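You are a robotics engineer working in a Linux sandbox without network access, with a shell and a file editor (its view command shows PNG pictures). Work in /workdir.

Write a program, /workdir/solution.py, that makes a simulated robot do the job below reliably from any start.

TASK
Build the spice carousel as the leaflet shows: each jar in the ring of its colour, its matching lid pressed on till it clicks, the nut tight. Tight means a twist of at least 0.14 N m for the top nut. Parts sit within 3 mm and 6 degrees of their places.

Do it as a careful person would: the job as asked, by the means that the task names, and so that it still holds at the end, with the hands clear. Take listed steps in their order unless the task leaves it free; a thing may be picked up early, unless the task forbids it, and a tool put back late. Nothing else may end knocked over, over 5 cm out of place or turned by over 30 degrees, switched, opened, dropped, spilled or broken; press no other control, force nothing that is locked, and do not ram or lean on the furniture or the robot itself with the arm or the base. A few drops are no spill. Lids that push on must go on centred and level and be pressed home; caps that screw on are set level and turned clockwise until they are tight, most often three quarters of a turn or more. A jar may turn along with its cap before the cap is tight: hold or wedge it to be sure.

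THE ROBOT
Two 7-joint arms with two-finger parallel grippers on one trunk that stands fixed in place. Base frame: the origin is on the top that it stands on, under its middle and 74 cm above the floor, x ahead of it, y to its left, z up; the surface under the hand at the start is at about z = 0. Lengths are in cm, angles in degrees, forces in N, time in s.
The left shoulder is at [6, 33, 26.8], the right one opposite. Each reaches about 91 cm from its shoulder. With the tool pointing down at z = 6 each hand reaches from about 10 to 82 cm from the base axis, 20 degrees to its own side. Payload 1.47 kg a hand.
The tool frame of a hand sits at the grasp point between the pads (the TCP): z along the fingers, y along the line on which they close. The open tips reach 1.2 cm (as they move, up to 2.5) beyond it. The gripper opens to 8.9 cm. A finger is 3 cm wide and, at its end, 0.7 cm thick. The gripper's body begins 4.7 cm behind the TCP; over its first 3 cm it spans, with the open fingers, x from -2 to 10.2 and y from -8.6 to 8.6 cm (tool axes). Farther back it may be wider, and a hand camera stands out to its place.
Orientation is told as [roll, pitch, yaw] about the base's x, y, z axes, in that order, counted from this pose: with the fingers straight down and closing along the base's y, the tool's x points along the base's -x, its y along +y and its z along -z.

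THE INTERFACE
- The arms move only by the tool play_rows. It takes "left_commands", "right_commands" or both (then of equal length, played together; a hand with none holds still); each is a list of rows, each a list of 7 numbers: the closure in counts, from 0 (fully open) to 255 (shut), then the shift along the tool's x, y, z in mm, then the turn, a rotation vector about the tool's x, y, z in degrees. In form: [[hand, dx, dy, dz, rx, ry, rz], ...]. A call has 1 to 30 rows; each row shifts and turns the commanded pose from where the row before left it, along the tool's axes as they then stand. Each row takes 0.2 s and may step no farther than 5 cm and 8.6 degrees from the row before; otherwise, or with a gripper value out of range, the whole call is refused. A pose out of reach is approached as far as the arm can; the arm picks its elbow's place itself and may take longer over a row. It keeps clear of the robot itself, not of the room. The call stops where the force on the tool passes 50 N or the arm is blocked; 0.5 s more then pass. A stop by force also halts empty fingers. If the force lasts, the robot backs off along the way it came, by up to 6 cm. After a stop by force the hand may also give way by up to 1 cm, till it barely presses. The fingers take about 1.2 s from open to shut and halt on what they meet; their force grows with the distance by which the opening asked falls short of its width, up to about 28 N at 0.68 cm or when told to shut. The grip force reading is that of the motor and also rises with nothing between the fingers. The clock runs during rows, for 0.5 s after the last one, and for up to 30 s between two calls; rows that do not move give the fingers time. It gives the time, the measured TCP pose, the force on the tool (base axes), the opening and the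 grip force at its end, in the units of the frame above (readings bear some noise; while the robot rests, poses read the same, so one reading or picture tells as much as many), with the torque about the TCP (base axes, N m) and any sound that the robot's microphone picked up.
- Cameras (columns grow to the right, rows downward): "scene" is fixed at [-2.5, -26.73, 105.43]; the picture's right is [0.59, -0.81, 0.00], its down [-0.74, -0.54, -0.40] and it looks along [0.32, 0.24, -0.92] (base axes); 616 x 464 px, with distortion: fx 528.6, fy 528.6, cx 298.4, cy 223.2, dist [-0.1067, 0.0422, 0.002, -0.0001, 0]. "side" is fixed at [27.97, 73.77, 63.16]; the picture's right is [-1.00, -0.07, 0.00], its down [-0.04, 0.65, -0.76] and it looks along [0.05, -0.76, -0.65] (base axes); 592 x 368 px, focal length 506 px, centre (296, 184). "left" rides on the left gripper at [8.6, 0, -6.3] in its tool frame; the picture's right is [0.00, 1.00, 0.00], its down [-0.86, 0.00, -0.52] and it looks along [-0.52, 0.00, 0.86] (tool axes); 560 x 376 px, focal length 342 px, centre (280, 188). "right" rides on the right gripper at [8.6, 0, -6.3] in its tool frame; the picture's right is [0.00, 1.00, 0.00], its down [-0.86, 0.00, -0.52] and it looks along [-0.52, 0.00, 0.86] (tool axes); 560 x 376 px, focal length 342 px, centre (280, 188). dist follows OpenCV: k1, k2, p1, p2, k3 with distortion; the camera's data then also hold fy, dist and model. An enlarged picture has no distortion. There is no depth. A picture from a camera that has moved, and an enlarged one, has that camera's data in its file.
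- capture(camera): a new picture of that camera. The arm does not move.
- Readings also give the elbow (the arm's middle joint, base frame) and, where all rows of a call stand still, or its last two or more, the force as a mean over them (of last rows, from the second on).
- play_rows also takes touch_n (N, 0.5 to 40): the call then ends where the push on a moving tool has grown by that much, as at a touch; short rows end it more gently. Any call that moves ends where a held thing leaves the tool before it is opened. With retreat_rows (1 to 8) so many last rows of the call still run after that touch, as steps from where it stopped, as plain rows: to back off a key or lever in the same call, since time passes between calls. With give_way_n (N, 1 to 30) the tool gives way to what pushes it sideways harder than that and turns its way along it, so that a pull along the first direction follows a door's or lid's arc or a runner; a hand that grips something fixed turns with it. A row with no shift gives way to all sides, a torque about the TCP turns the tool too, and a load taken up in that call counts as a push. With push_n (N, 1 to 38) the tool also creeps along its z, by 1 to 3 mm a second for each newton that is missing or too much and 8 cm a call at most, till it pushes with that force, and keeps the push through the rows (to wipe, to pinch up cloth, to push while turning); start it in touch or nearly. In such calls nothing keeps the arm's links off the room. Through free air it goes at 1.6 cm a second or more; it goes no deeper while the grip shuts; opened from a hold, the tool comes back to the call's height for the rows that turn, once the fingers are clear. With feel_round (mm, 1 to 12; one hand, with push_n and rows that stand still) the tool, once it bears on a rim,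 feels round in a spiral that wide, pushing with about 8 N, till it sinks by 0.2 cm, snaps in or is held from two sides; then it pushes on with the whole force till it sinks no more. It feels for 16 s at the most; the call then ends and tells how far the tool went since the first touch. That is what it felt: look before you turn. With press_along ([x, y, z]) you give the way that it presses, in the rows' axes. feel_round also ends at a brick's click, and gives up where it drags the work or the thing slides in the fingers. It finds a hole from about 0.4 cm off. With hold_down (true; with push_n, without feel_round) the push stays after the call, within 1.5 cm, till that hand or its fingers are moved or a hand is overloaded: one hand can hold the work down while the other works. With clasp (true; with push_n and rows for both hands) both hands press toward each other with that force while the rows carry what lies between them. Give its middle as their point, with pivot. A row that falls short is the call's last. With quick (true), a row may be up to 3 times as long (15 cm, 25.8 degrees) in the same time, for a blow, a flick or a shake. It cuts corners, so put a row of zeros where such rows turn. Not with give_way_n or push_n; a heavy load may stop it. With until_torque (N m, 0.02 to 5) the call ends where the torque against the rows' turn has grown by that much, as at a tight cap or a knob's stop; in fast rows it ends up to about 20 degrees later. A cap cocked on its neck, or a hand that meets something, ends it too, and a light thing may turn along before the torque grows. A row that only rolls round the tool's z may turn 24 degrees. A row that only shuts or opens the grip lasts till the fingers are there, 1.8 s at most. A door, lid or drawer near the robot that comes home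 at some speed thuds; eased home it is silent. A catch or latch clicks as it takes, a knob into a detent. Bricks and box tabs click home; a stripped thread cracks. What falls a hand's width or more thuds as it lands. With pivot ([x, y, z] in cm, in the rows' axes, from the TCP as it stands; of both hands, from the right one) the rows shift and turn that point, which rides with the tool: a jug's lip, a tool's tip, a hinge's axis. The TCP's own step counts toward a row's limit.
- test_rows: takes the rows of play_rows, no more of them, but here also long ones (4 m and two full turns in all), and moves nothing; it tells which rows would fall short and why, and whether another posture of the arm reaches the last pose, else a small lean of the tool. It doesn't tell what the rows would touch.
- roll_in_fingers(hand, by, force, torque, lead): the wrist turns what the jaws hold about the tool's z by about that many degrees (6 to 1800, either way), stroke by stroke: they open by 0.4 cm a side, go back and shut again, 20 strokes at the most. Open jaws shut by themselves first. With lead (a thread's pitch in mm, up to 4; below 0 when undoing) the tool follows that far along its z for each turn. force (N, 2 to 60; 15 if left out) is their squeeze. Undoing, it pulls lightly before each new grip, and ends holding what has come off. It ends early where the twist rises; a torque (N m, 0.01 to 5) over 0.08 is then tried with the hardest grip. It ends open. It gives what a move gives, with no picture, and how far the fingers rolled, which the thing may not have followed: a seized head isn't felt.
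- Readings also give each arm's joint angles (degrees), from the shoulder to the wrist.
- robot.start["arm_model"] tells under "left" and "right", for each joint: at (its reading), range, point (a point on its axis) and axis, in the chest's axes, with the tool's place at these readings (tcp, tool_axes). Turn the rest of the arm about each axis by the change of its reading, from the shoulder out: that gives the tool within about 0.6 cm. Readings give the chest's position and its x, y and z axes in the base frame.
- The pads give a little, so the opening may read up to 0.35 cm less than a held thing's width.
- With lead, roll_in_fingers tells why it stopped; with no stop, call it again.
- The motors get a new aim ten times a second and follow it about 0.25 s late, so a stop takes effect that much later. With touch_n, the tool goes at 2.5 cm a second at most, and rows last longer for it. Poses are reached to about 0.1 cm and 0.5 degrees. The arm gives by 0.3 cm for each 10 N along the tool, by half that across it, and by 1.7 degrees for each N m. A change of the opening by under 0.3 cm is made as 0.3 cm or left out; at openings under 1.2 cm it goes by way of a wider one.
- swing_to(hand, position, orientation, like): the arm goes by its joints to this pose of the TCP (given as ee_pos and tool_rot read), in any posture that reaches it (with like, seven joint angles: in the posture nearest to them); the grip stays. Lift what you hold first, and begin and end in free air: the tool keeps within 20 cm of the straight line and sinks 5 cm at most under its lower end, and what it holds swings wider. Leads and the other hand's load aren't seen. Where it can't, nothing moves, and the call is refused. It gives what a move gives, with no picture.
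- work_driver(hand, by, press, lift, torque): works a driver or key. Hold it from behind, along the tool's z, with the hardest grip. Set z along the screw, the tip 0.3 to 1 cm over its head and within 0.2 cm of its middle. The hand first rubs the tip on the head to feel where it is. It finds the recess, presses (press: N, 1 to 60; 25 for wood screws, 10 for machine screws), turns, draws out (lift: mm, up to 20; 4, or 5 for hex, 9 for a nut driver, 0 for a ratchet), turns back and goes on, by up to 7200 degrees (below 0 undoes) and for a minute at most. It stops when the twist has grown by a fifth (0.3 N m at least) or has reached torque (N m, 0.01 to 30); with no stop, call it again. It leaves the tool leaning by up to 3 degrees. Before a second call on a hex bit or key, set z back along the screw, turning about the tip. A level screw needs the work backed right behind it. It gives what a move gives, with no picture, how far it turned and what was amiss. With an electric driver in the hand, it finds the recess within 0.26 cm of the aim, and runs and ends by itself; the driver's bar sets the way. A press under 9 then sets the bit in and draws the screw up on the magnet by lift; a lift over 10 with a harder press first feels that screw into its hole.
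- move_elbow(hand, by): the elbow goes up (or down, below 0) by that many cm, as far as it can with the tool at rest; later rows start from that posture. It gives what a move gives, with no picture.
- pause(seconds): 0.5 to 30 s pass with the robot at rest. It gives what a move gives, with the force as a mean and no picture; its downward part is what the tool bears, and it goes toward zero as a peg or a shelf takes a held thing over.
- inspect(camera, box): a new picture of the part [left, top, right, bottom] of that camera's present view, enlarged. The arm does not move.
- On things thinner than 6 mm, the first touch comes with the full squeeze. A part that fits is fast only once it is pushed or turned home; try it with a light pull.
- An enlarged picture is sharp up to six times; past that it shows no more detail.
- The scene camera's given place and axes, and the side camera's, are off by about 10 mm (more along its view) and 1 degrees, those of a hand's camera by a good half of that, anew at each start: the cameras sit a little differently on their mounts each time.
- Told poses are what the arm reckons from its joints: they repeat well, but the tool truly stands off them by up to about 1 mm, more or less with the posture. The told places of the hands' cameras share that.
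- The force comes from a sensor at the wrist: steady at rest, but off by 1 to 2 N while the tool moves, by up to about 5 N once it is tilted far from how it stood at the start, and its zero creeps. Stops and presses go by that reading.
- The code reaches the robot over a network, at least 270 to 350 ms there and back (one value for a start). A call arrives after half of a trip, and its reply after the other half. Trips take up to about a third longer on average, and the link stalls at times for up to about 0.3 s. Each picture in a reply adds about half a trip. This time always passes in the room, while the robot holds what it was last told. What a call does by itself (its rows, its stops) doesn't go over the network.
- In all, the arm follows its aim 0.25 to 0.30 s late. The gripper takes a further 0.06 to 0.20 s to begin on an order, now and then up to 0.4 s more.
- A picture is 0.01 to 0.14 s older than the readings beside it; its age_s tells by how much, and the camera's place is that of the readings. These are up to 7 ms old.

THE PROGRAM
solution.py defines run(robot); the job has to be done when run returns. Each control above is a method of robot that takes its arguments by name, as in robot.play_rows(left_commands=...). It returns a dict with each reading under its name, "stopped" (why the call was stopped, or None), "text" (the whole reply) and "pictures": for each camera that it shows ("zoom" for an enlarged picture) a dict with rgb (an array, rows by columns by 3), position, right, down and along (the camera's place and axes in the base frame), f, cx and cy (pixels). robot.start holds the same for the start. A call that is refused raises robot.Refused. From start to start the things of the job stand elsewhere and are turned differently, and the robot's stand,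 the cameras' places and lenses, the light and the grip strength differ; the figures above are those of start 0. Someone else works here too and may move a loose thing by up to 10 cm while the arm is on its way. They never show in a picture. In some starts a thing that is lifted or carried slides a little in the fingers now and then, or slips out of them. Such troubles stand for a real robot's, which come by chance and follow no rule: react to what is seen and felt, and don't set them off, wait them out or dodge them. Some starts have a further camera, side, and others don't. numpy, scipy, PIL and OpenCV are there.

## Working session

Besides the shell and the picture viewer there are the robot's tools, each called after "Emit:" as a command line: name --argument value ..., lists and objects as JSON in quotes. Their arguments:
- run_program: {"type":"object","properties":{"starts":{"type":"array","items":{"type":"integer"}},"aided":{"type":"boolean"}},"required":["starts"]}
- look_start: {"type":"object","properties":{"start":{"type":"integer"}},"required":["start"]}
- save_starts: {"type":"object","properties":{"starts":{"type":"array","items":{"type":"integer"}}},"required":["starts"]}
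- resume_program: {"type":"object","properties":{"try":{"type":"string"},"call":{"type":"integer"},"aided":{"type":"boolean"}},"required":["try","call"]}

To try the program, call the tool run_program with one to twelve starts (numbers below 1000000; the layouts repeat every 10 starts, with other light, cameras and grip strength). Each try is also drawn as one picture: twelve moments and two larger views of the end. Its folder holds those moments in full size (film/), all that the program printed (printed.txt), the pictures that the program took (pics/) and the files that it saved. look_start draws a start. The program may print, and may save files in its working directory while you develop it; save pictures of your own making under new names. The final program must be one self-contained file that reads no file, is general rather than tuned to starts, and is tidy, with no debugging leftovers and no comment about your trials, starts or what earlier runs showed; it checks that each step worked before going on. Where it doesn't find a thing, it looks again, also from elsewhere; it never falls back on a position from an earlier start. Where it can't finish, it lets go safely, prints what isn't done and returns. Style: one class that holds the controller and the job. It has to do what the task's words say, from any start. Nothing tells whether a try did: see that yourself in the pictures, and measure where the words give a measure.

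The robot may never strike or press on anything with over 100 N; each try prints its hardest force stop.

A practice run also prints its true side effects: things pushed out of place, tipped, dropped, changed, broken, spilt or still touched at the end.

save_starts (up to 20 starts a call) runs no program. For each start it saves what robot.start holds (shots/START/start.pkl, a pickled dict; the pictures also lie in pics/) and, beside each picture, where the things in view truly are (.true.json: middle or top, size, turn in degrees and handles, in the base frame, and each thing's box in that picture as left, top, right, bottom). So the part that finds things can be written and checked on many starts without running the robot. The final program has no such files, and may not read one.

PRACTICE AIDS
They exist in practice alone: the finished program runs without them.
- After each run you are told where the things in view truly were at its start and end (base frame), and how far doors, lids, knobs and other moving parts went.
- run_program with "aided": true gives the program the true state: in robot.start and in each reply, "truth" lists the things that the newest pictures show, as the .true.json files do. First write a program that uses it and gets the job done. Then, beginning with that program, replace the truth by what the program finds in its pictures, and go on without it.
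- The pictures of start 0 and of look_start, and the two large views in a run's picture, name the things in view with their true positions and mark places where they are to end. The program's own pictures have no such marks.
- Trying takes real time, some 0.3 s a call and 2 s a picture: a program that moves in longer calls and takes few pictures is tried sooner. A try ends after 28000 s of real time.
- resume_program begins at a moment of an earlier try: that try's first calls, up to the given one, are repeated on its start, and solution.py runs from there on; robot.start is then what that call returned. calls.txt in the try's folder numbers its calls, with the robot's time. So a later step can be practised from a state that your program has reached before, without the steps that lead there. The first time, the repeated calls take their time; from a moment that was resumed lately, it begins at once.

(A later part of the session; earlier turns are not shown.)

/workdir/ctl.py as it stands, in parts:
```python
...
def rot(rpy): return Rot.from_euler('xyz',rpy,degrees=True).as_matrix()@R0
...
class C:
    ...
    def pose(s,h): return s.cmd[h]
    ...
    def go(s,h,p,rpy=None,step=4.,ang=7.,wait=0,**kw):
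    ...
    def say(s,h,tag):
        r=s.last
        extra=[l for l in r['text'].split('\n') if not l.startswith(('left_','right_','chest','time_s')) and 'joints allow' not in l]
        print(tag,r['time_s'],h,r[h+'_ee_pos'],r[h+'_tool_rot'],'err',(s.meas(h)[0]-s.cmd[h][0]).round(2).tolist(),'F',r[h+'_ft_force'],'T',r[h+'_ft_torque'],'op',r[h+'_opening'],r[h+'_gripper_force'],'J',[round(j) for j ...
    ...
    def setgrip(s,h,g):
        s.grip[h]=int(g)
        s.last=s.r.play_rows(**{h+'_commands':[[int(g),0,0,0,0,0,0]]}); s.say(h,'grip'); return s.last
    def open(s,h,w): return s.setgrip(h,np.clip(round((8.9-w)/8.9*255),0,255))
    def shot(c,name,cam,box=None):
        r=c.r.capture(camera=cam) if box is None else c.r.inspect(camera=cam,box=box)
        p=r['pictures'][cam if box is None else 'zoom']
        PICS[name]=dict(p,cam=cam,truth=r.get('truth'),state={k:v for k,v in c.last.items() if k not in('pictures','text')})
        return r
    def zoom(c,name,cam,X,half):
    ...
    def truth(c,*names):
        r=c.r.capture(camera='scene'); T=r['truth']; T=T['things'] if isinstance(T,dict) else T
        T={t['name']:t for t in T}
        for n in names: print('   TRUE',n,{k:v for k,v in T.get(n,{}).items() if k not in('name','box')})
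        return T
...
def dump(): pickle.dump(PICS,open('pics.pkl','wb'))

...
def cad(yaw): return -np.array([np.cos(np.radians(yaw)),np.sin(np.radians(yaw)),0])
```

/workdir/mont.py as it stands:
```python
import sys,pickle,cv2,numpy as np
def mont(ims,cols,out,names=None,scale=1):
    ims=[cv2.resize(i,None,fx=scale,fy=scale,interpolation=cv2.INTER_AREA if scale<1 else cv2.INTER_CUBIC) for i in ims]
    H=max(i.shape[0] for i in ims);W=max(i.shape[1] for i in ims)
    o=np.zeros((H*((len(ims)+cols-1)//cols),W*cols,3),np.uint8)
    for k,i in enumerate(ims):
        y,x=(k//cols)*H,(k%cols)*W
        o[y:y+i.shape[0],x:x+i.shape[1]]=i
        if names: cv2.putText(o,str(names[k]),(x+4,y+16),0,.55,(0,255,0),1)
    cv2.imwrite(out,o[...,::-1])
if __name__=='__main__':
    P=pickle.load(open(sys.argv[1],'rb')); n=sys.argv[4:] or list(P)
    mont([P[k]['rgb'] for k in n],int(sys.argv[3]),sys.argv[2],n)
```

View /workdir/view/a.png

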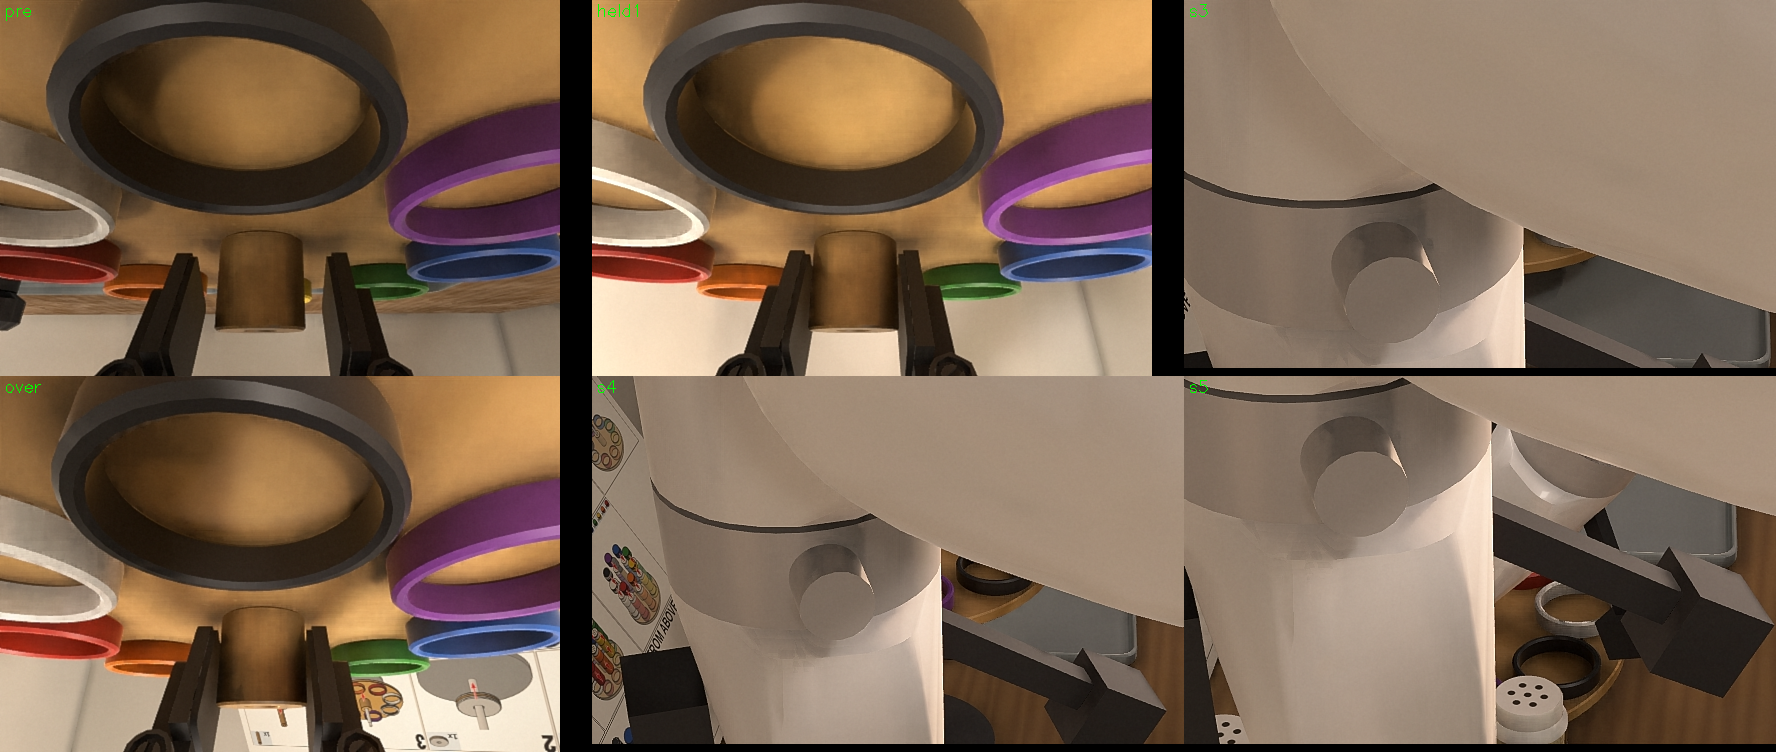

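```bash
cd /workdir; grep -n play_rows runs/006_start0/calls.txt | tail -2; cat ctl.py > solution.py; cat >> solution.py <<'EOF'
def run(robot):
    c=C(robot); h='right'; Q=np.array([39.78,-11.82,0])
    c.go('left',[20,55,30],[0,0,60])
    S=np.array([16.85,-37.07,0]); yaw=-200; tl=-20; P=S+.4*cad(yaw)
    c.open(h,4.2)
    c.go(h,P+[5,0,18],[0,tl,yaw]); c.go(h,P+[0,0,14]); c.shot('pre',h); c.go(h,P+[0,0,8.2],step=1,wait=1)
    c.setgrip(h,255); c.go(h,P+[0,0,15],step=2); c.shot('held',h); c.truth('bamboo sleeve')
    c.go(h,P+[10,0,27]); yaw=-60; P=Q+.4*cad(yaw)
    c.go(h,P+[0,0,27],[0,tl,yaw]); c.go(h,P+[0,0,8.2+17.3],wait=2); c.shot('over',h); c.truth('bamboo sleeve')
    c.go(h,P+[0,0,8.2+6.4],step=.4,touch_n=4); c.truth('bamboo sleeve','carousel foot')
    c.open(h,4.2); c.go(h,c.pose(h)[0]+[0,0,9]); c.shot('after',h)
    N=np.array([25.36,-45.5,0]); yaw=-150
    c.open(h,5.2)
    c.go(h,N+[0,0,22],[0,0,yaw]); c.go(h,N+[0,0,9]); c.go(h,N+[0,0,4.3],step=1,wait=1); c.setgrip(h,255)
    c.go(h,N+[0,0,24]); c.shot('nut',h); c.truth('top nut')
    yaw=-100
    c.go(h,Q+[0,0,24],[0,0,yaw]); c.go(h,Q+[0,0,3.9+17.2],wait=2); c.shot('nutover',h); c.truth('top nut')
    c.go(h,Q+[0,0,3.9+15],step=.15,touch_n=4); c.shot('nuton',h); c.truth('top nut','carousel foot')
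    for k in range(4):
        c.last=robot.roll_in_fingers(hand=h,by=720,force=20,torque=0.2,lead=1.25); c.say(h,'roll'); 
        print([l for l in c.last['text'].split('\n') if 'roll' in l], list(c.last.keys())[-6:])
        c.truth('top nut','carousel foot','spice turntable'); c.shot('r%d'%k,h)
    dump()
EOF
```

```text
79:79 117.1 s play_rows
81:81 122.1 s play_rows
```

Emit:
resume_program --try "006_start0" --call 81 --aided true

```text
start 0: the program ran to its end; ended at 351 s after 47 calls; force stops 0; side effects: none; picture: runs/007_start0/film.png
truly, at the start (base frame, cm): carousel foot middle [39.9, -11.7, 8.4], turned -7.0 degrees; thrust washer middle [24.8, -33.3, 0.9], turned 152.0 degrees; spice turntable middle [41.4, -38.0, 2.4], turned -90.0 degrees; bamboo sleeve middle [16.9, -37.0, 4.2], turned 164.0 degrees; cayenne jar middle [42.0, 15.4, 4.4], turned 90.0 degrees; mace jar middle [33.8, 14.7, 4.4], turned -90.0 degrees; turmeric jar middle [49.5, 5.5, 4.4], turned -97.0 degrees; thyme jar middle [9.4, 23.6, 4.0], turned -93.0 degrees; poppy jar middle [34.8, 7.9, 4.4], turned 1.0 degrees; sumac jar middle [49.9, 11.7, 4.4], turned 83.0 degrees; nigella jar middle [13.3, 4.9, 4.0], turned -7.0 degrees; sesame jar middle [33.8, 0.4, 4.0], turned 113.0 degrees; top nut middle [25.4, -45.5, 2.2], turned -90.0 degrees; red jar lid middle [33.8, 22.3, 1.2], turned -90.0 degrees; orange jar lid middle [49.0, 29.9, 1.2], turned -90.0 degrees; yellow jar lid middle [41.4, 22.3, 1.2], turned -90.0 degrees
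truly, at the end (base frame, cm): carousel foot middle [39.8, -11.7, 8.4], turned -7.0 degrees; thrust washer middle [39.8, -11.8, 2.3], turned -77.0 degrees; spice turntable middle [39.9, -11.7, 4.8], turned -30.0 degrees; bamboo sleeve middle [39.8, -11.7, 11.0], turned -57.0 degrees; cayenne jar middle [42.0, 15.4, 4.4], turned 90.0 degrees; mace jar middle [33.8, 14.7, 4.4], turned -90.0 degrees; turmeric jar middle [49.5, 5.5, 4.4], turned -97.0 degrees; thyme jar middle [9.4, 23.6, 4.0], turned -93.0 degrees; poppy jar middle [34.8, 7.9, 4.4], turned 1.0 degrees; sumac jar middle [49.9, 11.7, 4.4], turned 83.0 degrees; nigella jar middle [13.3, 4.9, 4.0], turned -7.0 degrees; sesame jar middle [33.8, 0.4, 4.0], turned 113.0 degrees; top nut middle [39.8, -11.7, 17.1], turned -38.0 degrees; red jar lid middle [33.8, 22.3, 1.2], turned -90.0 degrees; orange jar lid middle [49.0, 29.9, 1.2], turned -90.0 degrees; yellow jar lid middle [41.4, 22.3, 1.2], turned -90.0 degrees
usel foot {'centre': [39.8, -11.7, 8.4], 'size': [14.0, 14.0, 16.7], 'yaw': -7.0, 'tilt': 0, 'foot_top_z': [0.0, 16.7]}
   TRUE spice turntable {'centre': [39.9, -11.7, 4.8], 'size': [22.4, 22.4, 4.0], 'yaw': -30.0, 'tilt': 0, 'foot_top_z': [2.8, 6.8]}
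roll 274.8 right [39.8, -11.76, 19.78] [-0.3, -0.5, 80.2] err [0.0, 0.09, -0.47] F [-0.1, 0.0, 0.1] T [0.0, -0.03, -0.02] op 5.24 0.0 J [6, -13, 25, 135, 7, 57, 126] ['fingers rolled: 720.0', 'strokes: 5']
['fingers rolled: 720.0'] ['chest position', 'chest axes', 'fingers rolled', 'strokes', 'truth', 'pictures']
   TRUE top nut {'centre': [39.8, -11.7, 17.4], 'size': [3.6, 3.6, 3.5], 'yaw': -41.0, 'tilt': 0, 'foot_top_z': [15.6, 19.1]}
   TRUE carousel foot {'centre': [39.8, -11.7, 8.4], 'size': [14.0, 14.0, 16.7], 'yaw': -7.0, 'tilt': 0, 'foot_top_z': [0.0, 16.7]}
   TRUE spice turntable {'centre': [39.9, -11.7, 4.8], 'size': [22.4, 22.4, 4.0], 'yaw': -30.0, 'tilt': 0, 'foot_top_z': [2.8, 6.8]}
roll 335.7 right [39.81, -11.79, 19.58] [-1.0, 0.7, 144.8] err [0.01, 0.06, -0.67] F [0.2, -0.2, 0.3] T [0.02, 0.03, -0.01] op 5.29 0.1 J [11, -13, 20, 136, 5, 56, 63] ['fingers rolled: 671.0', 'strokes: 6', 'stopped: the twist at the wrist rose to the torque asked for']
['fingers rolled: 671.0'] ['chest position', 'chest axes', 'fingers rolled', 'strokes', 'truth', 'pictures']
   TRUE top nut {'centre': [39.8, -11.7, 17.1], 'size': [3.6, 3.6, 3.5], 'yaw': -37.0, 'tilt': 0, 'foot_top_z': [15.4, 18.9]}
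   TRUE carousel foot {'centre': [39.8, -11.7, 8.4], 'size': [14.0, 14.0, 16.7], 'yaw': -7.0, 'tilt': 0, 'foot_top_z': [0.0, 16.7]}
   TRUE spice turntable {'centre': [39.9, -11.7, 4.8], 'size': [22.4, 22.4, 4.0], 'yaw': -30.0, 'tilt': 0, 'foot_top_z': [2.8, 6.8]}
roll 349.7 right [39.83, -11.81, 19.59] [-0.8, 0.9, 140.4] err [0.03, 0.04, -0.66] F [0.0, -0.2, 0.4] T [0.03, -0.01, -0.01] op 5.35 0.1 J [10, -13, 21, 136, 5, 56, 68] ['fingers rolled: 1.0', 'strokes: 2', 'stopped: the twist at the wrist rose to the torque asked for']
['fingers rolled: 1.0'] ['chest position', 'chest axes', 'fingers rolled', 'strokes', 'truth', 'pictures']
   TRUE top nut {'centre': [39.8, -11.7, 17.1], 'size': [3.6, 3.6, 3.5], 'yaw': -38.0, 'tilt': 0, 'foot_top_z': [15.4, 18.9]}
   TRUE carousel foot {'centre': [39.8, -11.7, 8.4], 'size': [14.0, 14.0, 16.7], 'yaw': -7.0, 'tilt': 0, 'foot_top_z': [0.0, 16.7]}
   TRUE spice turntable {'centre': [39.9, -11.7, 4.8], 'size': [22.4, 22.4, 4.0], 'yaw': -30.0, 'tilt': 0, 'foot_top_z': [2.8, 6.8]}
```

```bash
cd /workdir; cut -c1-600 runs/007_start0/printed.txt | sed -n 4,60p | sed 's/ J \[[^]]*\]//; s/.size.: \[[^]]*\], //; s/, .foot_top_z.*//' ;  python3 mont.py runs/007_start0/pics.pkl view/a.png 3 pre held over after nut nutover nuton r0 r3; grep -n roll runs/007_start0/calls.txt
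```

```text
go 130.3 right [17.27, -37.21, 13.92] [0.1, -19.6, 160.0] err [0.04, -0.0, -0.08] F [0.1, 0.5, 0.1] T [-0.07, 0.01, 0.02] op 4.17 0.2 []
go 133.1 right [17.23, -37.28, 8.21] [0.2, -19.7, 160.0] err [0.0, -0.07, 0.01] F [0.0, 0.6, 0.2] T [-0.08, -0.01, 0.02] op 4.17 0.1 []
grip 134.7 right [17.21, -37.27, 8.18] [0.2, -19.6, 160.0] err [-0.02, -0.06, -0.02] F [0.1, 0.6, -0.2] T [-0.07, 0.01, 0.02] op 2.6 27.4 []
go 136.4 right [17.24, -37.19, 15.0] [0.4, -19.9, 160.0] err [0.01, 0.02, 0.0] F [-0.1, 0.5, -0.5] T [-0.06, -0.01, 0.01] op 2.6 27.9 []
   TRUE bamboo sleeve {'centre': [16.8, -37.1, 11.0], 'yaw': 164.0, 'tilt': 0
go 139.0 right [27.27, -37.09, 26.94] [0.5, -19.9, 160.0] err [0.04, 0.12, -0.06] F [0.1, 0.5, -0.6] T [-0.07, 0.01, 0.03] op 2.6 27.9 []
go 143.9 right [39.52, -11.33, 26.85] [-0.2, -20.6, -60.0] err [-0.06, 0.14, -0.15] F [-0.6, -0.6, -0.4] T [0.09, -0.1, 0.03] op 2.6 27.6 []
go 145.3 right [39.59, -11.41, 25.32] [-0.2, -20.5, -60.1] err [0.01, 0.06, -0.18] F [-0.5, 0.0, -0.2] T [-0.01, -0.09, 0.01] op 2.6 28.2 []
   TRUE bamboo sleeve {'centre': [39.8, -11.9, 21.4], 'yaw': -56.0, 'tilt': 1
go 150.6 right [39.61, -11.42, 19.3] [0.0, -20.2, -60.1] err [0.03, 0.05, 4.7] F [-0.6, 2.9, -0.3] T [0.12, -0.1, 0.01] op 2.6 28.5 ["stopped in row 17 (right hand): the force on the tool changed by as much as was asked; the commanded pose now lies on the row's line, as far along as the tool got"]
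   TRUE bamboo sleeve {'centre': [39.9, -11.8, 15.4], 'yaw': -56.0, 'tilt': 1
   TRUE carousel foot {'centre': [39.8, -11.7, 8.4], 'yaw': -7.0, 'tilt': 0
grip 152.6 right [39.61, -11.51, 19.37] [0.0, -20.1, -60.1] err [0.0, -0.09, 0.07] F [-0.2, -0.2, 0.1] T [0.04, -0.03, -0.01] op 4.2 0.1 []
go 154.0 right [39.58, -11.48, 28.45] [0.0, -20.1, -60.0] err [-0.03, -0.06, 0.15] F [-0.8, 0.4, 0.0] T [-0.05, -0.12, 0.02] op 4.2 0.1 []
grip 156.0 right [39.62, -11.47, 28.43] [0.0, -20.1, -60.1] err [0.01, -0.05, 0.13] F [-1.0, 0.1, 0.2] T [-0.01, -0.15, 0.03] op 5.21 0.2 []
go 159.7 right [25.41, -45.65, 22.18] [0.2, 0.0, -149.8] err [0.05, -0.15, 0.18] F [0.3, 0.3, 0.2] T [-0.05, 0.03, -0.02] op 5.21 0.0 []
go 161.5 right [25.38, -45.7, 9.21] [-0.1, -0.2, -149.7] err [0.02, -0.2, 0.21] F [0.0, 0.1, 0.0] T [-0.01, -0.01, -0.01] op 5.21 0.1 []
go 163.6 right [25.4, -45.67, 4.54] [0.1, -0.2, -149.7] err [0.04, -0.17, 0.24] F [0.1, -0.5, -0.1] T [0.07, 0.0, -0.02] op 5.21 0.0 []
grip 165.2 right [25.4, -45.66, 4.55] [0.1, -0.2, -149.7] err [0.04, -0.16, 0.25] F [0.1, -0.4, 0.2] T [0.05, 0.02, -0.02] op 3.56 27.8 []
go 167.2 right [25.44, -45.59, 24.22] [0.0, -0.2, -149.7] err [0.08, -0.09, 0.22] F [0.4, 0.5, -0.2] T [-0.08, 0.03, -0.01] op 3.56 27.6 []
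   TRUE top nut {'centre': [25.6, -45.6, 21.8], 'yaw': -91.0, 'tilt': 0
go 171.1 right [39.74, -11.81, 24.11] [-0.1, -0.1, -99.7] err [-0.04, 0.01, 0.11] F [-0.1, -0.5, -0.2] T [0.08, -0.04, -0.01] op 3.56 27.6 []
go 172.6 right [39.72, -11.93, 21.2] [-0.2, -0.2, -99.8] err [-0.06, -0.11, 0.1] F [0.2, 0.0, 0.1] T [0.01, 0.01, -0.01] op 3.56 27.7 []
   TRUE top nut {'centre': [39.7, -11.8, 18.8], 'yaw': -41.0, 'tilt': 1
go 176.1 right [39.8, -11.85, 20.25] [-0.1, -0.2, -99.8] err [0.02, -0.03, 1.35] F [-0.1, -0.2, -0.2] T [0.02, -0.12, 0.0] op 3.56 27.7 ["stopped in row 8 (right hand): the force on the tool changed by as much as was asked; the commanded pose now lies on the row's line, as far along as the tool got"]
   TRUE top nut {'centre': [39.8, -11.7, 17.9], 'yaw': -41.0, 'tilt': 0
   TRUE carousel foot {'centre': [39.8, -11.7, 8.4], 'yaw': -7.0, 'tilt': 0
roll 221.0 right [39.85, -11.78, 19.97] [0.5, -0.4, 80.5] err [0.05, 0.07, -0.28] F [-0.2, 0.0, -0.3] T [0.0, -0.04, -0.02] op 5.24 0.1 ['fingers rolled: 720.0', 'strokes: 5']
['fingers rolled: 720.0'] ['chest position', 'chest axes', 'fingers rolled', 'strokes', 'truth', 'pictures']
   TRUE top nut {'centre': [39.8, -11.7, 17.6], 'yaw': -41.0, 'tilt': 0
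   TRUE carousel foot {'centre': [39.8, -11.7, 8.4], 'yaw': -7.0, 'tilt': 0
   TRUE spice turntable {'centre': [39.9, -11.7, 4.8], 'yaw': -30.0, 'tilt': 0
roll 274.8 right [39.8, -11.76, 19.78] [-0.3, -0.5, 80.2] err [0.0, 0.09, -0.47] F [-0.1, 0.0, 0.1] T [0.0, -0.03, -0.02] op 5.24 0.0 ['fingers rolled: 720.0', 'strokes: 5']
['fingers rolled: 720.0'] ['chest position', 'chest axes', 'fingers rolled', 'strokes', 'truth', 'pictures']
   TRUE top nut {'centre': [39.8, -11.7, 17.4], 'yaw': -41.0, 'tilt': 0
   TRUE carousel foot {'centre': [39.8, -11.7, 8.4], 'yaw': -7.0, 'tilt': 0
   TRUE spice turntable {'centre': [39.9, -11.7, 4.8], 'yaw': -30.0, 'tilt': 0
roll 335.7 right [39.81, -11.79, 19.58] [-1.0, 0.7, 144.8] err [0.01, 0.06, -0.67] F [0.2, -0.2, 0.3] T [0.02, 0.03, -0.01] op 5.29 0.1 ['fingers rolled: 671.0', 'strokes: 6', 'stopped: the twist at the wrist rose to the torque asked for']
['fingers rolled: 671.0'] ['chest position', 'chest axes', 'fingers rolled', 'strokes', 'truth', 'pictures']
   TRUE top nut {'centre': [39.8, -11.7, 17.1], 'yaw': -37.0, 'tilt': 0
   TRUE carousel foot {'centre': [39.8, -11.7, 8.4], 'yaw': -7.0, 'tilt': 0
   TRUE spice turntable {'centre': [39.9, -11.7, 4.8], 'yaw': -30.0, 'tilt': 0
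roll 349.7 right [39.83, -11.81, 19.59] [-0.8, 0.9, 140.4] err [0.03, 0.04, -0.66] F [0.0, -0.2, 0.4] T [0.03, -0.01, -0.01] op 5.35 0.1 ['fingers rolled: 1.0', 'strokes: 2', 'stopped: the twist at the wrist rose to the torque asked for']
['fingers rolled: 1.0'] ['chest position', 'chest axes', 'fingers rolled', 'strokes', 'truth', 'pictures']
   TRUE top nut {'centre': [39.8, -11.7, 17.1], 'yaw': -38.0, 'tilt': 0
   TRUE carousel foot {'centre': [39.8, -11.7, 8.4], 'yaw': -7.0, 'tilt': 0
   TRUE spice turntable {'centre': [39.9, -11.7, 4.8], 'yaw': -30.0, 'tilt': 0
117:117 221.0 s roll_in_fingers
120:120 274.8 s roll_in_fingers
123:123 335.7 s roll_in_fingers
126:126 349.7 s roll_in_fingers
```

View /workdir/view/a.png

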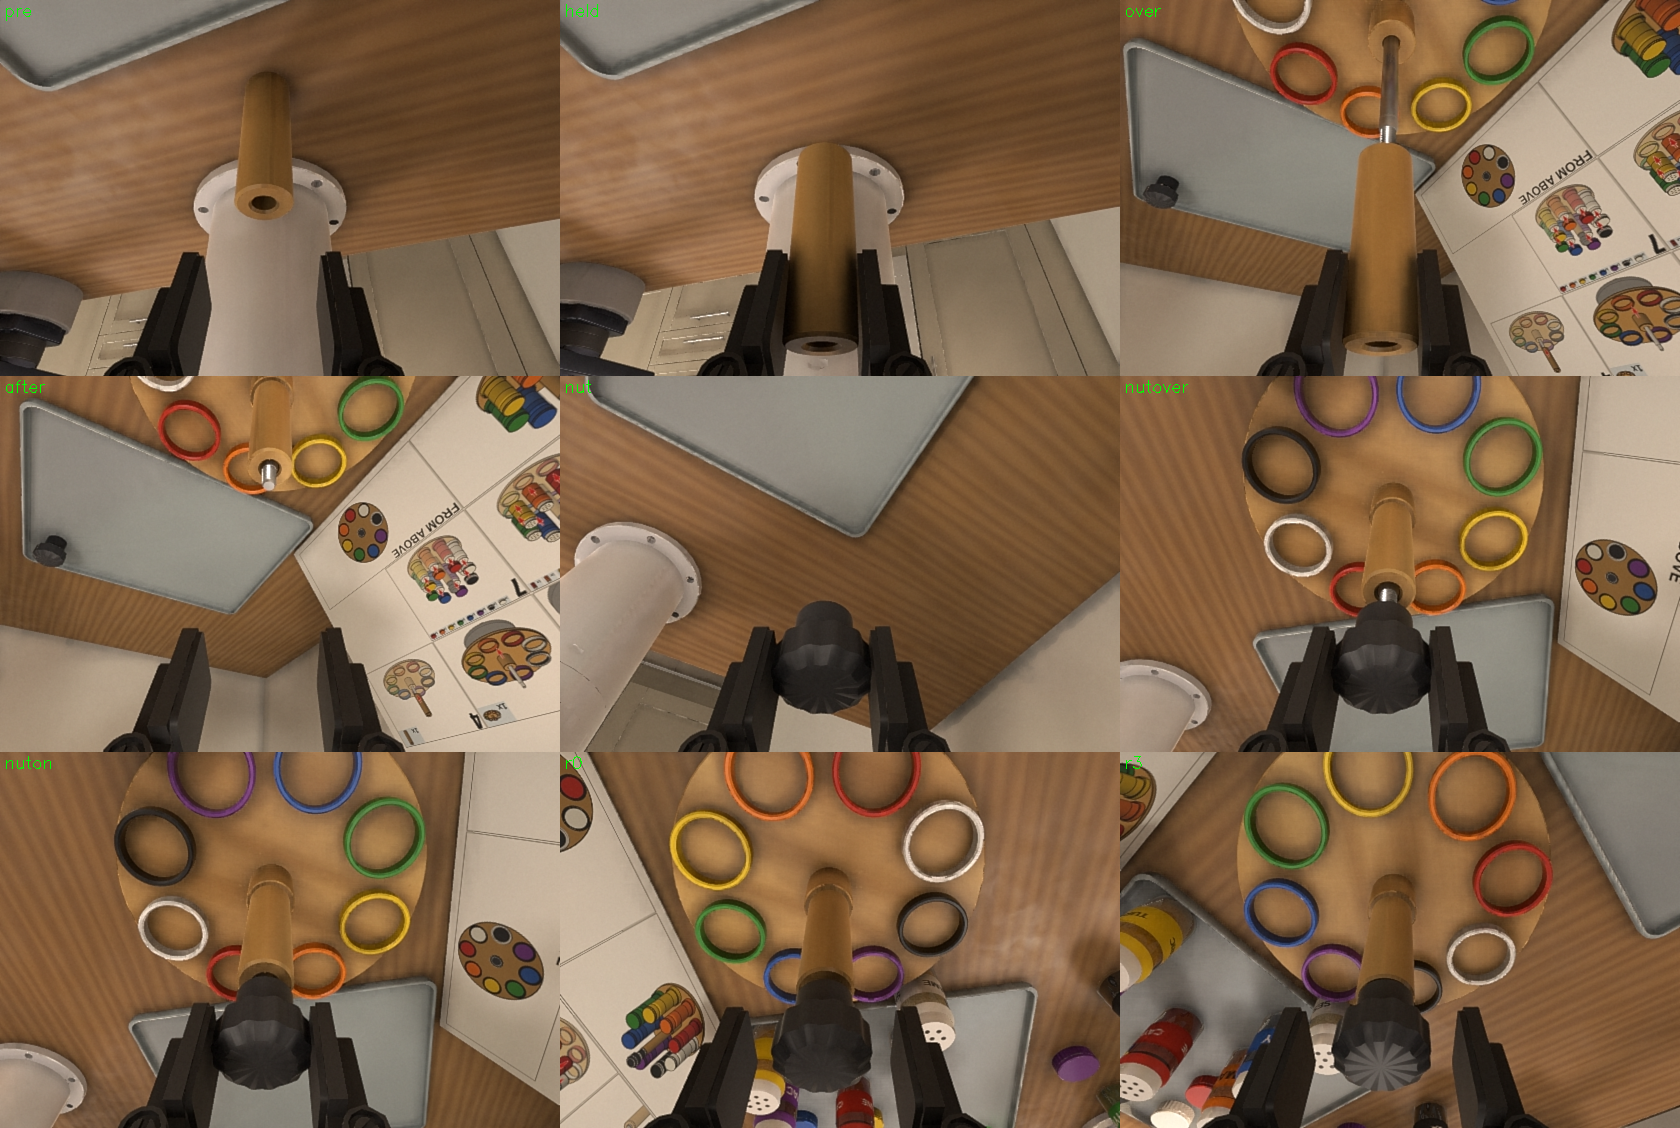

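```bash
cd /workdir; cat ctl.py > solution.py; cat >> solution.py <<'EOF'
def run(robot):
    c=C(robot); h='right'; Q=np.array([39.85,-11.72,0])
    c.go(h,c.pose(h)[0]+[0,0,8]); c.go(h,[30,-55,30],[0,0,-120])
    h='left'
    def look(h,name,X,dist,yaw,tilt,half):
        R=rot([0,tilt,yaw]); P=np.array(X)-dist*(R@[-.516,0,.857])-R@[8.6,0,-6.3]
        c.go(h,P,[0,tilt,yaw],wait=2); c.zoom(name,h,X,half); 
    for k,(d,y,tl) in enumerate([(36,0,20),(36,90,15),(36,180,20),(45,120,0)]):
        look(h,'tt%d'%k,Q+[0,0,4],d,y,tl,13)
    J=np.array([42.0,15.4,0]); yaw=30
    c.open(h,5.4)
    c.go(h,J+[0,0,22],[0,0,yaw]); c.shot('j22',h); c.zoom('jz',h,J+[0,0,8],3); c.go(h,J+[0,0,13]); c.shot('j13',h); c.go(h,J+[0,0,8.2],step=1.5,wait=1); c.setgrip(h,255); c.shot('j0',h)
    c.go(h,J+[0,0,21]); c.shot('jheld',h); c.truth('cayenne jar')
    G=Q+8.3*np.array([np.cos(np.radians(240)),np.sin(np.radians(240)),0]); yaw=60
    c.go(h,[27,-5,21],[0,0,yaw]); c.go(h,G+[0,0,21]); c.shot('jo0',h); c.go(h,G+[0,0,7.8+5.4],wait=2); c.shot('jo1',h); c.truth('cayenne jar')
    c.go(h,G+[0,0,7.8+3.2],step=.2,touch_n=4); c.shot('jin',h); c.truth('cayenne jar','spice turntable')
    c.open(h,5.0); c.go(h,G+[0,0,21]); c.truth('cayenne jar','spice turntable','carousel foot')
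    L=np.array([33.8,22.3,0]); c.open(h,6)
    c.go(h,[27,-5,21]); c.go(h,L+[0,0,16],[0,0,45]); c.shot('l16',h); c.zoom('lz',h,L+[0,0,1],3); c.go(h,L+[0,0,3.05],step=2,wait=1); c.setgrip(h,255); c.shot('l0',h)
    c.go(h,L+[0,0,18]); c.shot('lheld',h); T=c.truth('red jar lid','cayenne jar'); G=np.r_[T['cayenne jar']['centre'][:2],0]
    c.go(h,[27,-5,18],[0,0,yaw]); c.go(h,G+[0,0,18]); c.shot('lo0',h); c.go(h,G+[0,0,2.65+12.1],wait=2); c.shot('lo1',h); c.truth('red jar lid')
    c.go(h,G+[0,0,2.65+10],step=.15,touch_n=3); c.shot('lon',h); c.truth('red jar lid','cayenne jar')
    dump()
EOF
```

```text
(no output)
```

Emit:
resume_program --try "007_start0" --call 123 --aided true

```text
start 0: the program ran to its end; ended at 417 s after 54 calls; force stops 1, the hardest at 60 N; side effects: sc cayenne lid is still touched; picture: runs/008_start0/film.png
truly, at the start (base frame, cm): carousel foot middle [39.9, -11.7, 8.4], turned -7.0 degrees; thrust washer middle [24.8, -33.3, 0.9], turned 152.0 degrees; spice turntable middle [41.4, -38.0, 2.4], turned -90.0 degrees; bamboo sleeve middle [16.9, -37.0, 4.2], turned 164.0 degrees; cayenne jar middle [42.0, 15.4, 4.4], turned 90.0 degrees; mace jar middle [33.8, 14.7, 4.4], turned -90.0 degrees; turmeric jar middle [49.5, 5.5, 4.4], turned -97.0 degrees; thyme jar middle [9.4, 23.6, 4.0], turned -93.0 degrees; poppy jar middle [34.8, 7.9, 4.4], turned 1.0 degrees; sumac jar middle [49.9, 11.7, 4.4], turned 83.0 degrees; nigella jar middle [13.3, 4.9, 4.0], turned -7.0 degrees; sesame jar middle [33.8, 0.4, 4.0], turned 113.0 degrees; top nut middle [25.4, -45.5, 2.2], turned -90.0 degrees; red jar lid middle [33.8, 22.3, 1.2], turned -90.0 degrees; orange jar lid middle [49.0, 29.9, 1.2], turned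 -90.0 degrees; yellow jar lid middle [41.4, 22.3, 1.2], turned -90.0 degrees
truly, at the end (base frame, cm): spice turntable middle [39.9, -11.7, 4.8], turned -30.0 degrees; bamboo sleeve middle [39.8, -11.7, 11.0], turned -57.0 degrees; cayenne jar middle [42.0, 15.4, 4.4], turned 90.0 degrees; mace jar middle [36.1, 15.7, 4.4], turned -86.0 degrees; turmeric jar middle [49.5, 5.5, 4.4], turned -97.0 degrees; thyme jar middle [9.4, 23.6, 4.0], turned -93.0 degrees; poppy jar middle [36.1, 6.7, 4.4], turned 0.0 degrees; sumac jar middle [49.9, 11.7, 4.4], turned 83.0 degrees; nigella jar middle [13.3, 4.9, 4.0], turned -7.0 degrees; sesame jar middle [33.8, 0.4, 4.0], turned 113.0 degrees; top nut middle [39.8, -11.7, 17.1], turned -37.0 degrees; red jar lid middle [42.0, 15.4, 10.8], turned -75.0 degrees; orange jar lid middle [49.0, 29.9, 1.2], turned -90.0 degrees; yellow jar lid middle [41.4, 22.3, 1.2], turned -90.0 degrees; green jar lid middle [26.2, 29.9, 1.2], turned -90.0 degrees; blue jar lid middle [50.0, 21.7, 1.2], turned 174.0 degrees
t 60 N']
go 393.0 left [26.96, -4.93, 21.08] [1.4, -0.5, 60.0] err [-0.04, 0.07, 0.08] F [0.2, -0.1, -0.1] T [0.01, 0.05, 0.0] op 5.99 0.1 J [85, -5, -23, 125, -2, 61, -57] ['stops so far: 1, the hardest at 60 N']
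go 395.6 left [33.83, 22.41, 15.97] [-0.1, 0.4, 44.8] err [0.03, 0.11, -0.03] F [0.7, -0.2, 0.1] T [0.02, 0.09, 0.0] op 5.99 0.0 J [64, -39, -42, 155, -29, 60, -90] ['stops so far: 1, the hardest at 60 N']
go 399.1 left [33.84, 22.32, 3.01] [-0.1, 0.2, 44.8] err [0.04, 0.02, -0.04] F [0.3, -0.3, -0.2] T [0.04, 0.06, 0.0] op 5.99 0.1 J [78, -11, -63, 163, -25, 24, -97] ['stops so far: 1, the hardest at 60 N']
grip 401.3 left [33.84, 22.33, 3.01] [-0.1, 0.2, 44.8] err [0.04, 0.03, -0.04] F [0.5, -0.4, 0.2] T [0.06, 0.09, 0.0] op 4.48 27.5 J [78, -11, -63, 163, -25, 24, -97] ['stops so far: 1, the hardest at 60 N']
go 403.5 left [33.81, 22.37, 18.01] [-0.1, 0.2, 44.8] err [0.01, 0.07, 0.01] F [0.5, 0.0, -0.4] T [-0.02, 0.08, 0.0] op 4.48 27.7 J [65, -42, -41, 152, -29, 64, -90] ['stops so far: 1, the hardest at 60 N']
   TRUE red jar lid {'centre': [33.8, 22.3, 16.2], 'size': [4.5, 4.5, 1.6], 'yaw': -90.0, 'tilt': 0, 'foot_top_z': [15.4, 17.0]}
   TRUE cayenne jar {'centre': [42.0, 15.4, 4.4], 'size': [4.3, 4.3, 8.0], 'yaw': 90.0, 'tilt': 0, 'foot_top_z': [0.4, 8.5]}
go 407.1 left [26.94, -4.99, 18.03] [0.3, 0.0, 59.8] err [-0.06, 0.01, 0.03] F [0.6, 0.1, -0.5] T [-0.01, 0.09, 0.0] op 4.48 27.6 J [87, -4, -25, 129, -2, 55, -58] ['stops so far: 1, the hardest at 60 N']
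go 409.5 left [42.08, 15.46, 18.02] [0.2, 0.2, 59.9] err [0.08, 0.06, 0.02] F [0.2, -0.4, -0.3] T [0.06, 0.03, 0.0] op 4.48 27.6 J [72, -14, -45, 135, -11, 55, -85] ['stops so far: 1, the hardest at 60 N']
go 411.5 left [42.07, 15.44, 14.71] [0.2, 0.2, 59.9] err [0.07, 0.04, -0.04] F [0.5, -0.3, -0.2] T [0.03, 0.08, 0.01] op 4.48 27.2 J [72, -9, -46, 138, -9, 49, -87] ['stops so far: 1, the hardest at 60 N']
   TRUE red jar lid {'centre': [42.0, 15.4, 12.9], 'size': [4.5, 4.5, 1.6], 'yaw': -75.0, 'tilt': 0, 'foot_top_z': [12.1, 13.7]}
go 416.2 left [42.07, 15.42, 12.62] [0.2, 0.2, 60.0] err [0.07, 0.02, -0.03] F [0.4, -0.2, -0.3] T [0.03, 0.06, 0.0] op 4.48 27.5 J [73, -6, -47, 140, -6, 45, -90] ['stops so far: 1, the hardest at 60 N']
   TRUE red jar lid {'centre': [42.0, 15.4, 10.8], 'size': [4.5, 4.5, 1.6], 'yaw': -75.0, 'tilt': 0, 'foot_top_z': [10.0, 11.6]}
   TRUE cayenne jar {'centre': [42.0, 15.4, 4.4], 'size': [4.3, 4.3, 8.0], 'yaw': 90.0, 'tilt': 0, 'foot_top_z': [0.4, 8.5]}
```

```bash
cd /workdir; cat > pr.sh <<'EOF'
cut -c1-700 $1/printed.txt | sed 's/ J \[[^]]*\]//; s/.size.: \[[^]]*\], //; s/the force on the tool changed by.*tool got/TOUCH/; s/ \[\]$//'
EOF
sh pr.sh runs/008_start0 | sed -n 10,60p;  python3 mont.py runs/008_start0/pics.pkl view/a.png 3 j13 jheld jo0 jo1 jin lheld lo0 lo1 lon; tail -4 runs/008_start0/calls.txt
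```

```text
go 369.3 left [32.26, 12.56, 5.99] [-13.1, 0.5, 46.7] err [-9.74, -2.84, -2.21] F [-0.3, 0.1, 3.6] T [0.04, -0.01, -0.01] op 5.91 2.5 ['stops so far: 1, the hardest at 60 N', 'stopped in row 5 (left hand): the force on the tool passed its limit at 60 N (the readings are from after the stop); the commanded pose is now the measured one']
grip 370.7 left [32.26, 12.69, 5.8] [-11.6, 0.5, 46.6] err [0.0, 0.13, -0.19] F [0.3, 0.1, -0.2] T [-0.01, 0.04, -0.01] op 3.47 1.4 ['stops so far: 1, the hardest at 60 N', 'stopped in row 1 (left hand): the held thing left the tool; the commanded pose is now the measured one']
go 373.1 left [42.23, 15.22, 20.72] [-11.6, 0.5, 46.5] err [0.23, -0.18, -0.28] F [0.4, 0.0, 0.1] T [0.0, 0.05, -0.01] op 0.0 20.6 ['stops so far: 1, the hardest at 60 N']
   TRUE cayenne jar {'centre': [42.0, 15.4, 4.4], 'yaw': 90.0, 'tilt': 0, 'foot_top_z': [0.4, 8.5]}
go 376.3 left [27.2, -5.2, 20.57] [1.5, -0.7, 60.0] err [0.2, -0.2, -0.43] F [0.6, 0.1, -0.1] T [-0.02, 0.1, -0.01] op 0.0 20.6 ['stops so far: 1, the hardest at 60 N']
go 378.2 left [35.88, -19.12, 20.1] [1.6, -0.7, 59.9] err [0.18, -0.21, -0.9] F [0.4, 0.2, -0.3] T [-0.03, 0.06, 0.0] op 0.0 20.2 ['stops so far: 1, the hardest at 60 N']
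go 380.5 left [35.74, -18.91, 12.38] [1.4, -0.6, 60.0] err [0.04, -0.0, -0.82] F [0.5, -0.1, -0.1] T [0.01, 0.08, 0.0] op 0.0 19.8 ['stops so far: 1, the hardest at 60 N']
   TRUE cayenne jar {'centre': [42.0, 15.4, 4.4], 'yaw': 90.0, 'tilt': 0, 'foot_top_z': [0.4, 8.5]}
go 384.6 left [35.72, -18.94, 10.12] [1.4, -0.6, 60.0] err [0.02, -0.03, -0.88] F [0.5, 0.0, -0.1] T [0.0, 0.08, 0.0] op 0.0 20.3 ['stops so far: 1, the hardest at 60 N']
   TRUE cayenne jar {'centre': [42.0, 15.4, 4.4], 'yaw': 90.0, 'tilt': 0, 'foot_top_z': [0.4, 8.5]}
   TRUE spice turntable {'centre': [39.9, -11.7, 4.8], 'yaw': -30.0, 'tilt': 0, 'foot_top_z': [2.8, 6.8]}
grip 387.6 left [35.73, -18.94, 10.15] [1.4, -0.6, 60.0] err [0.01, 0.0, 0.03] F [0.5, 0.0, -0.1] T [0.0, 0.08, 0.0] op 5.01 0.0 ['stops so far: 1, the hardest at 60 N']
go 389.0 left [35.74, -18.74, 21.01] [1.4, -0.6, 60.0] err [0.04, 0.17, 0.01] F [0.5, 0.0, -0.6] T [0.01, 0.08, 0.0] op 5.01 0.1 ['stops so far: 1, the hardest at 60 N']
   TRUE cayenne jar {'centre': [42.0, 15.4, 4.4], 'yaw': 90.0, 'tilt': 0, 'foot_top_z': [0.4, 8.5]}
   TRUE spice turntable {'centre': [39.9, -11.7, 4.8], 'yaw': -30.0, 'tilt': 0, 'foot_top_z': [2.8, 6.8]}
   TRUE carousel foot {'centre': [39.8, -11.7, 8.4], 'yaw': -7.0, 'tilt': 0, 'foot_top_z': [0.0, 16.7]}
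grip 391.0 left [35.73, -18.81, 21.14] [1.4, -0.6, 60.0] err [0.03, 0.1, 0.14] F [0.5, -0.1, -0.3] T [0.02, 0.08, 0.0] op 5.99 0.0 ['stops so far: 1, the hardest at 60 N']
go 393.0 left [26.96, -4.93, 21.08] [1.4, -0.5, 60.0] err [-0.04, 0.07, 0.08] F [0.2, -0.1, -0.1] T [0.01, 0.05, 0.0] op 5.99 0.1 ['stops so far: 1, the hardest at 60 N']
go 395.6 left [33.83, 22.41, 15.97] [-0.1, 0.4, 44.8] err [0.03, 0.11, -0.03] F [0.7, -0.2, 0.1] T [0.02, 0.09, 0.0] op 5.99 0.0 ['stops so far: 1, the hardest at 60 N']
go 399.1 left [33.84, 22.32, 3.01] [-0.1, 0.2, 44.8] err [0.04, 0.02, -0.04] F [0.3, -0.3, -0.2] T [0.04, 0.06, 0.0] op 5.99 0.1 ['stops so far: 1, the hardest at 60 N']
grip 401.3 left [33.84, 22.33, 3.01] [-0.1, 0.2, 44.8] err [0.04, 0.03, -0.04] F [0.5, -0.4, 0.2] T [0.06, 0.09, 0.0] op 4.48 27.5 ['stops so far: 1, the hardest at 60 N']
go 403.5 left [33.81, 22.37, 18.01] [-0.1, 0.2, 44.8] err [0.01, 0.07, 0.01] F [0.5, 0.0, -0.4] T [-0.02, 0.08, 0.0] op 4.48 27.7 ['stops so far: 1, the hardest at 60 N']
   TRUE red jar lid {'centre': [33.8, 22.3, 16.2], 'yaw': -90.0, 'tilt': 0, 'foot_top_z': [15.4, 17.0]}
   TRUE cayenne jar {'centre': [42.0, 15.4, 4.4], 'yaw': 90.0, 'tilt': 0, 'foot_top_z': [0.4, 8.5]}
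go 407.1 left [26.94, -4.99, 18.03] [0.3, 0.0, 59.8] err [-0.06, 0.01, 0.03] F [0.6, 0.1, -0.5] T [-0.01, 0.09, 0.0] op 4.48 27.6 ['stops so far: 1, the hardest at 60 N']
go 409.5 left [42.08, 15.46, 18.02] [0.2, 0.2, 59.9] err [0.08, 0.06, 0.02] F [0.2, -0.4, -0.3] T [0.06, 0.03, 0.0] op 4.48 27.6 ['stops so far: 1, the hardest at 60 N']
go 411.5 left [42.07, 15.44, 14.71] [0.2, 0.2, 59.9] err [0.07, 0.04, -0.04] F [0.5, -0.3, -0.2] T [0.03, 0.08, 0.01] op 4.48 27.2 ['stops so far: 1, the hardest at 60 N']
   TRUE red jar lid {'centre': [42.0, 15.4, 12.9], 'yaw': -75.0, 'tilt': 0, 'foot_top_z': [12.1, 13.7]}
go 416.2 left [42.07, 15.42, 12.62] [0.2, 0.2, 60.0] err [0.07, 0.02, -0.03] F [0.4, -0.2, -0.3] T [0.03, 0.06, 0.0] op 4.48 27.5 ['stops so far: 1, the hardest at 60 N']
   TRUE red jar lid {'centre': [42.0, 15.4, 10.8], 'yaw': -75.0, 'tilt': 0, 'foot_top_z': [10.0, 11.6]}
   TRUE cayenne jar {'centre': [42.0, 15.4, 4.4], 'yaw': 90.0, 'tilt': 0, 'foot_top_z': [0.4, 8.5]}
174 412.4 s capture
175 416.2 s play_rows
176 416.5 s capture
177 417.1 s capture
```

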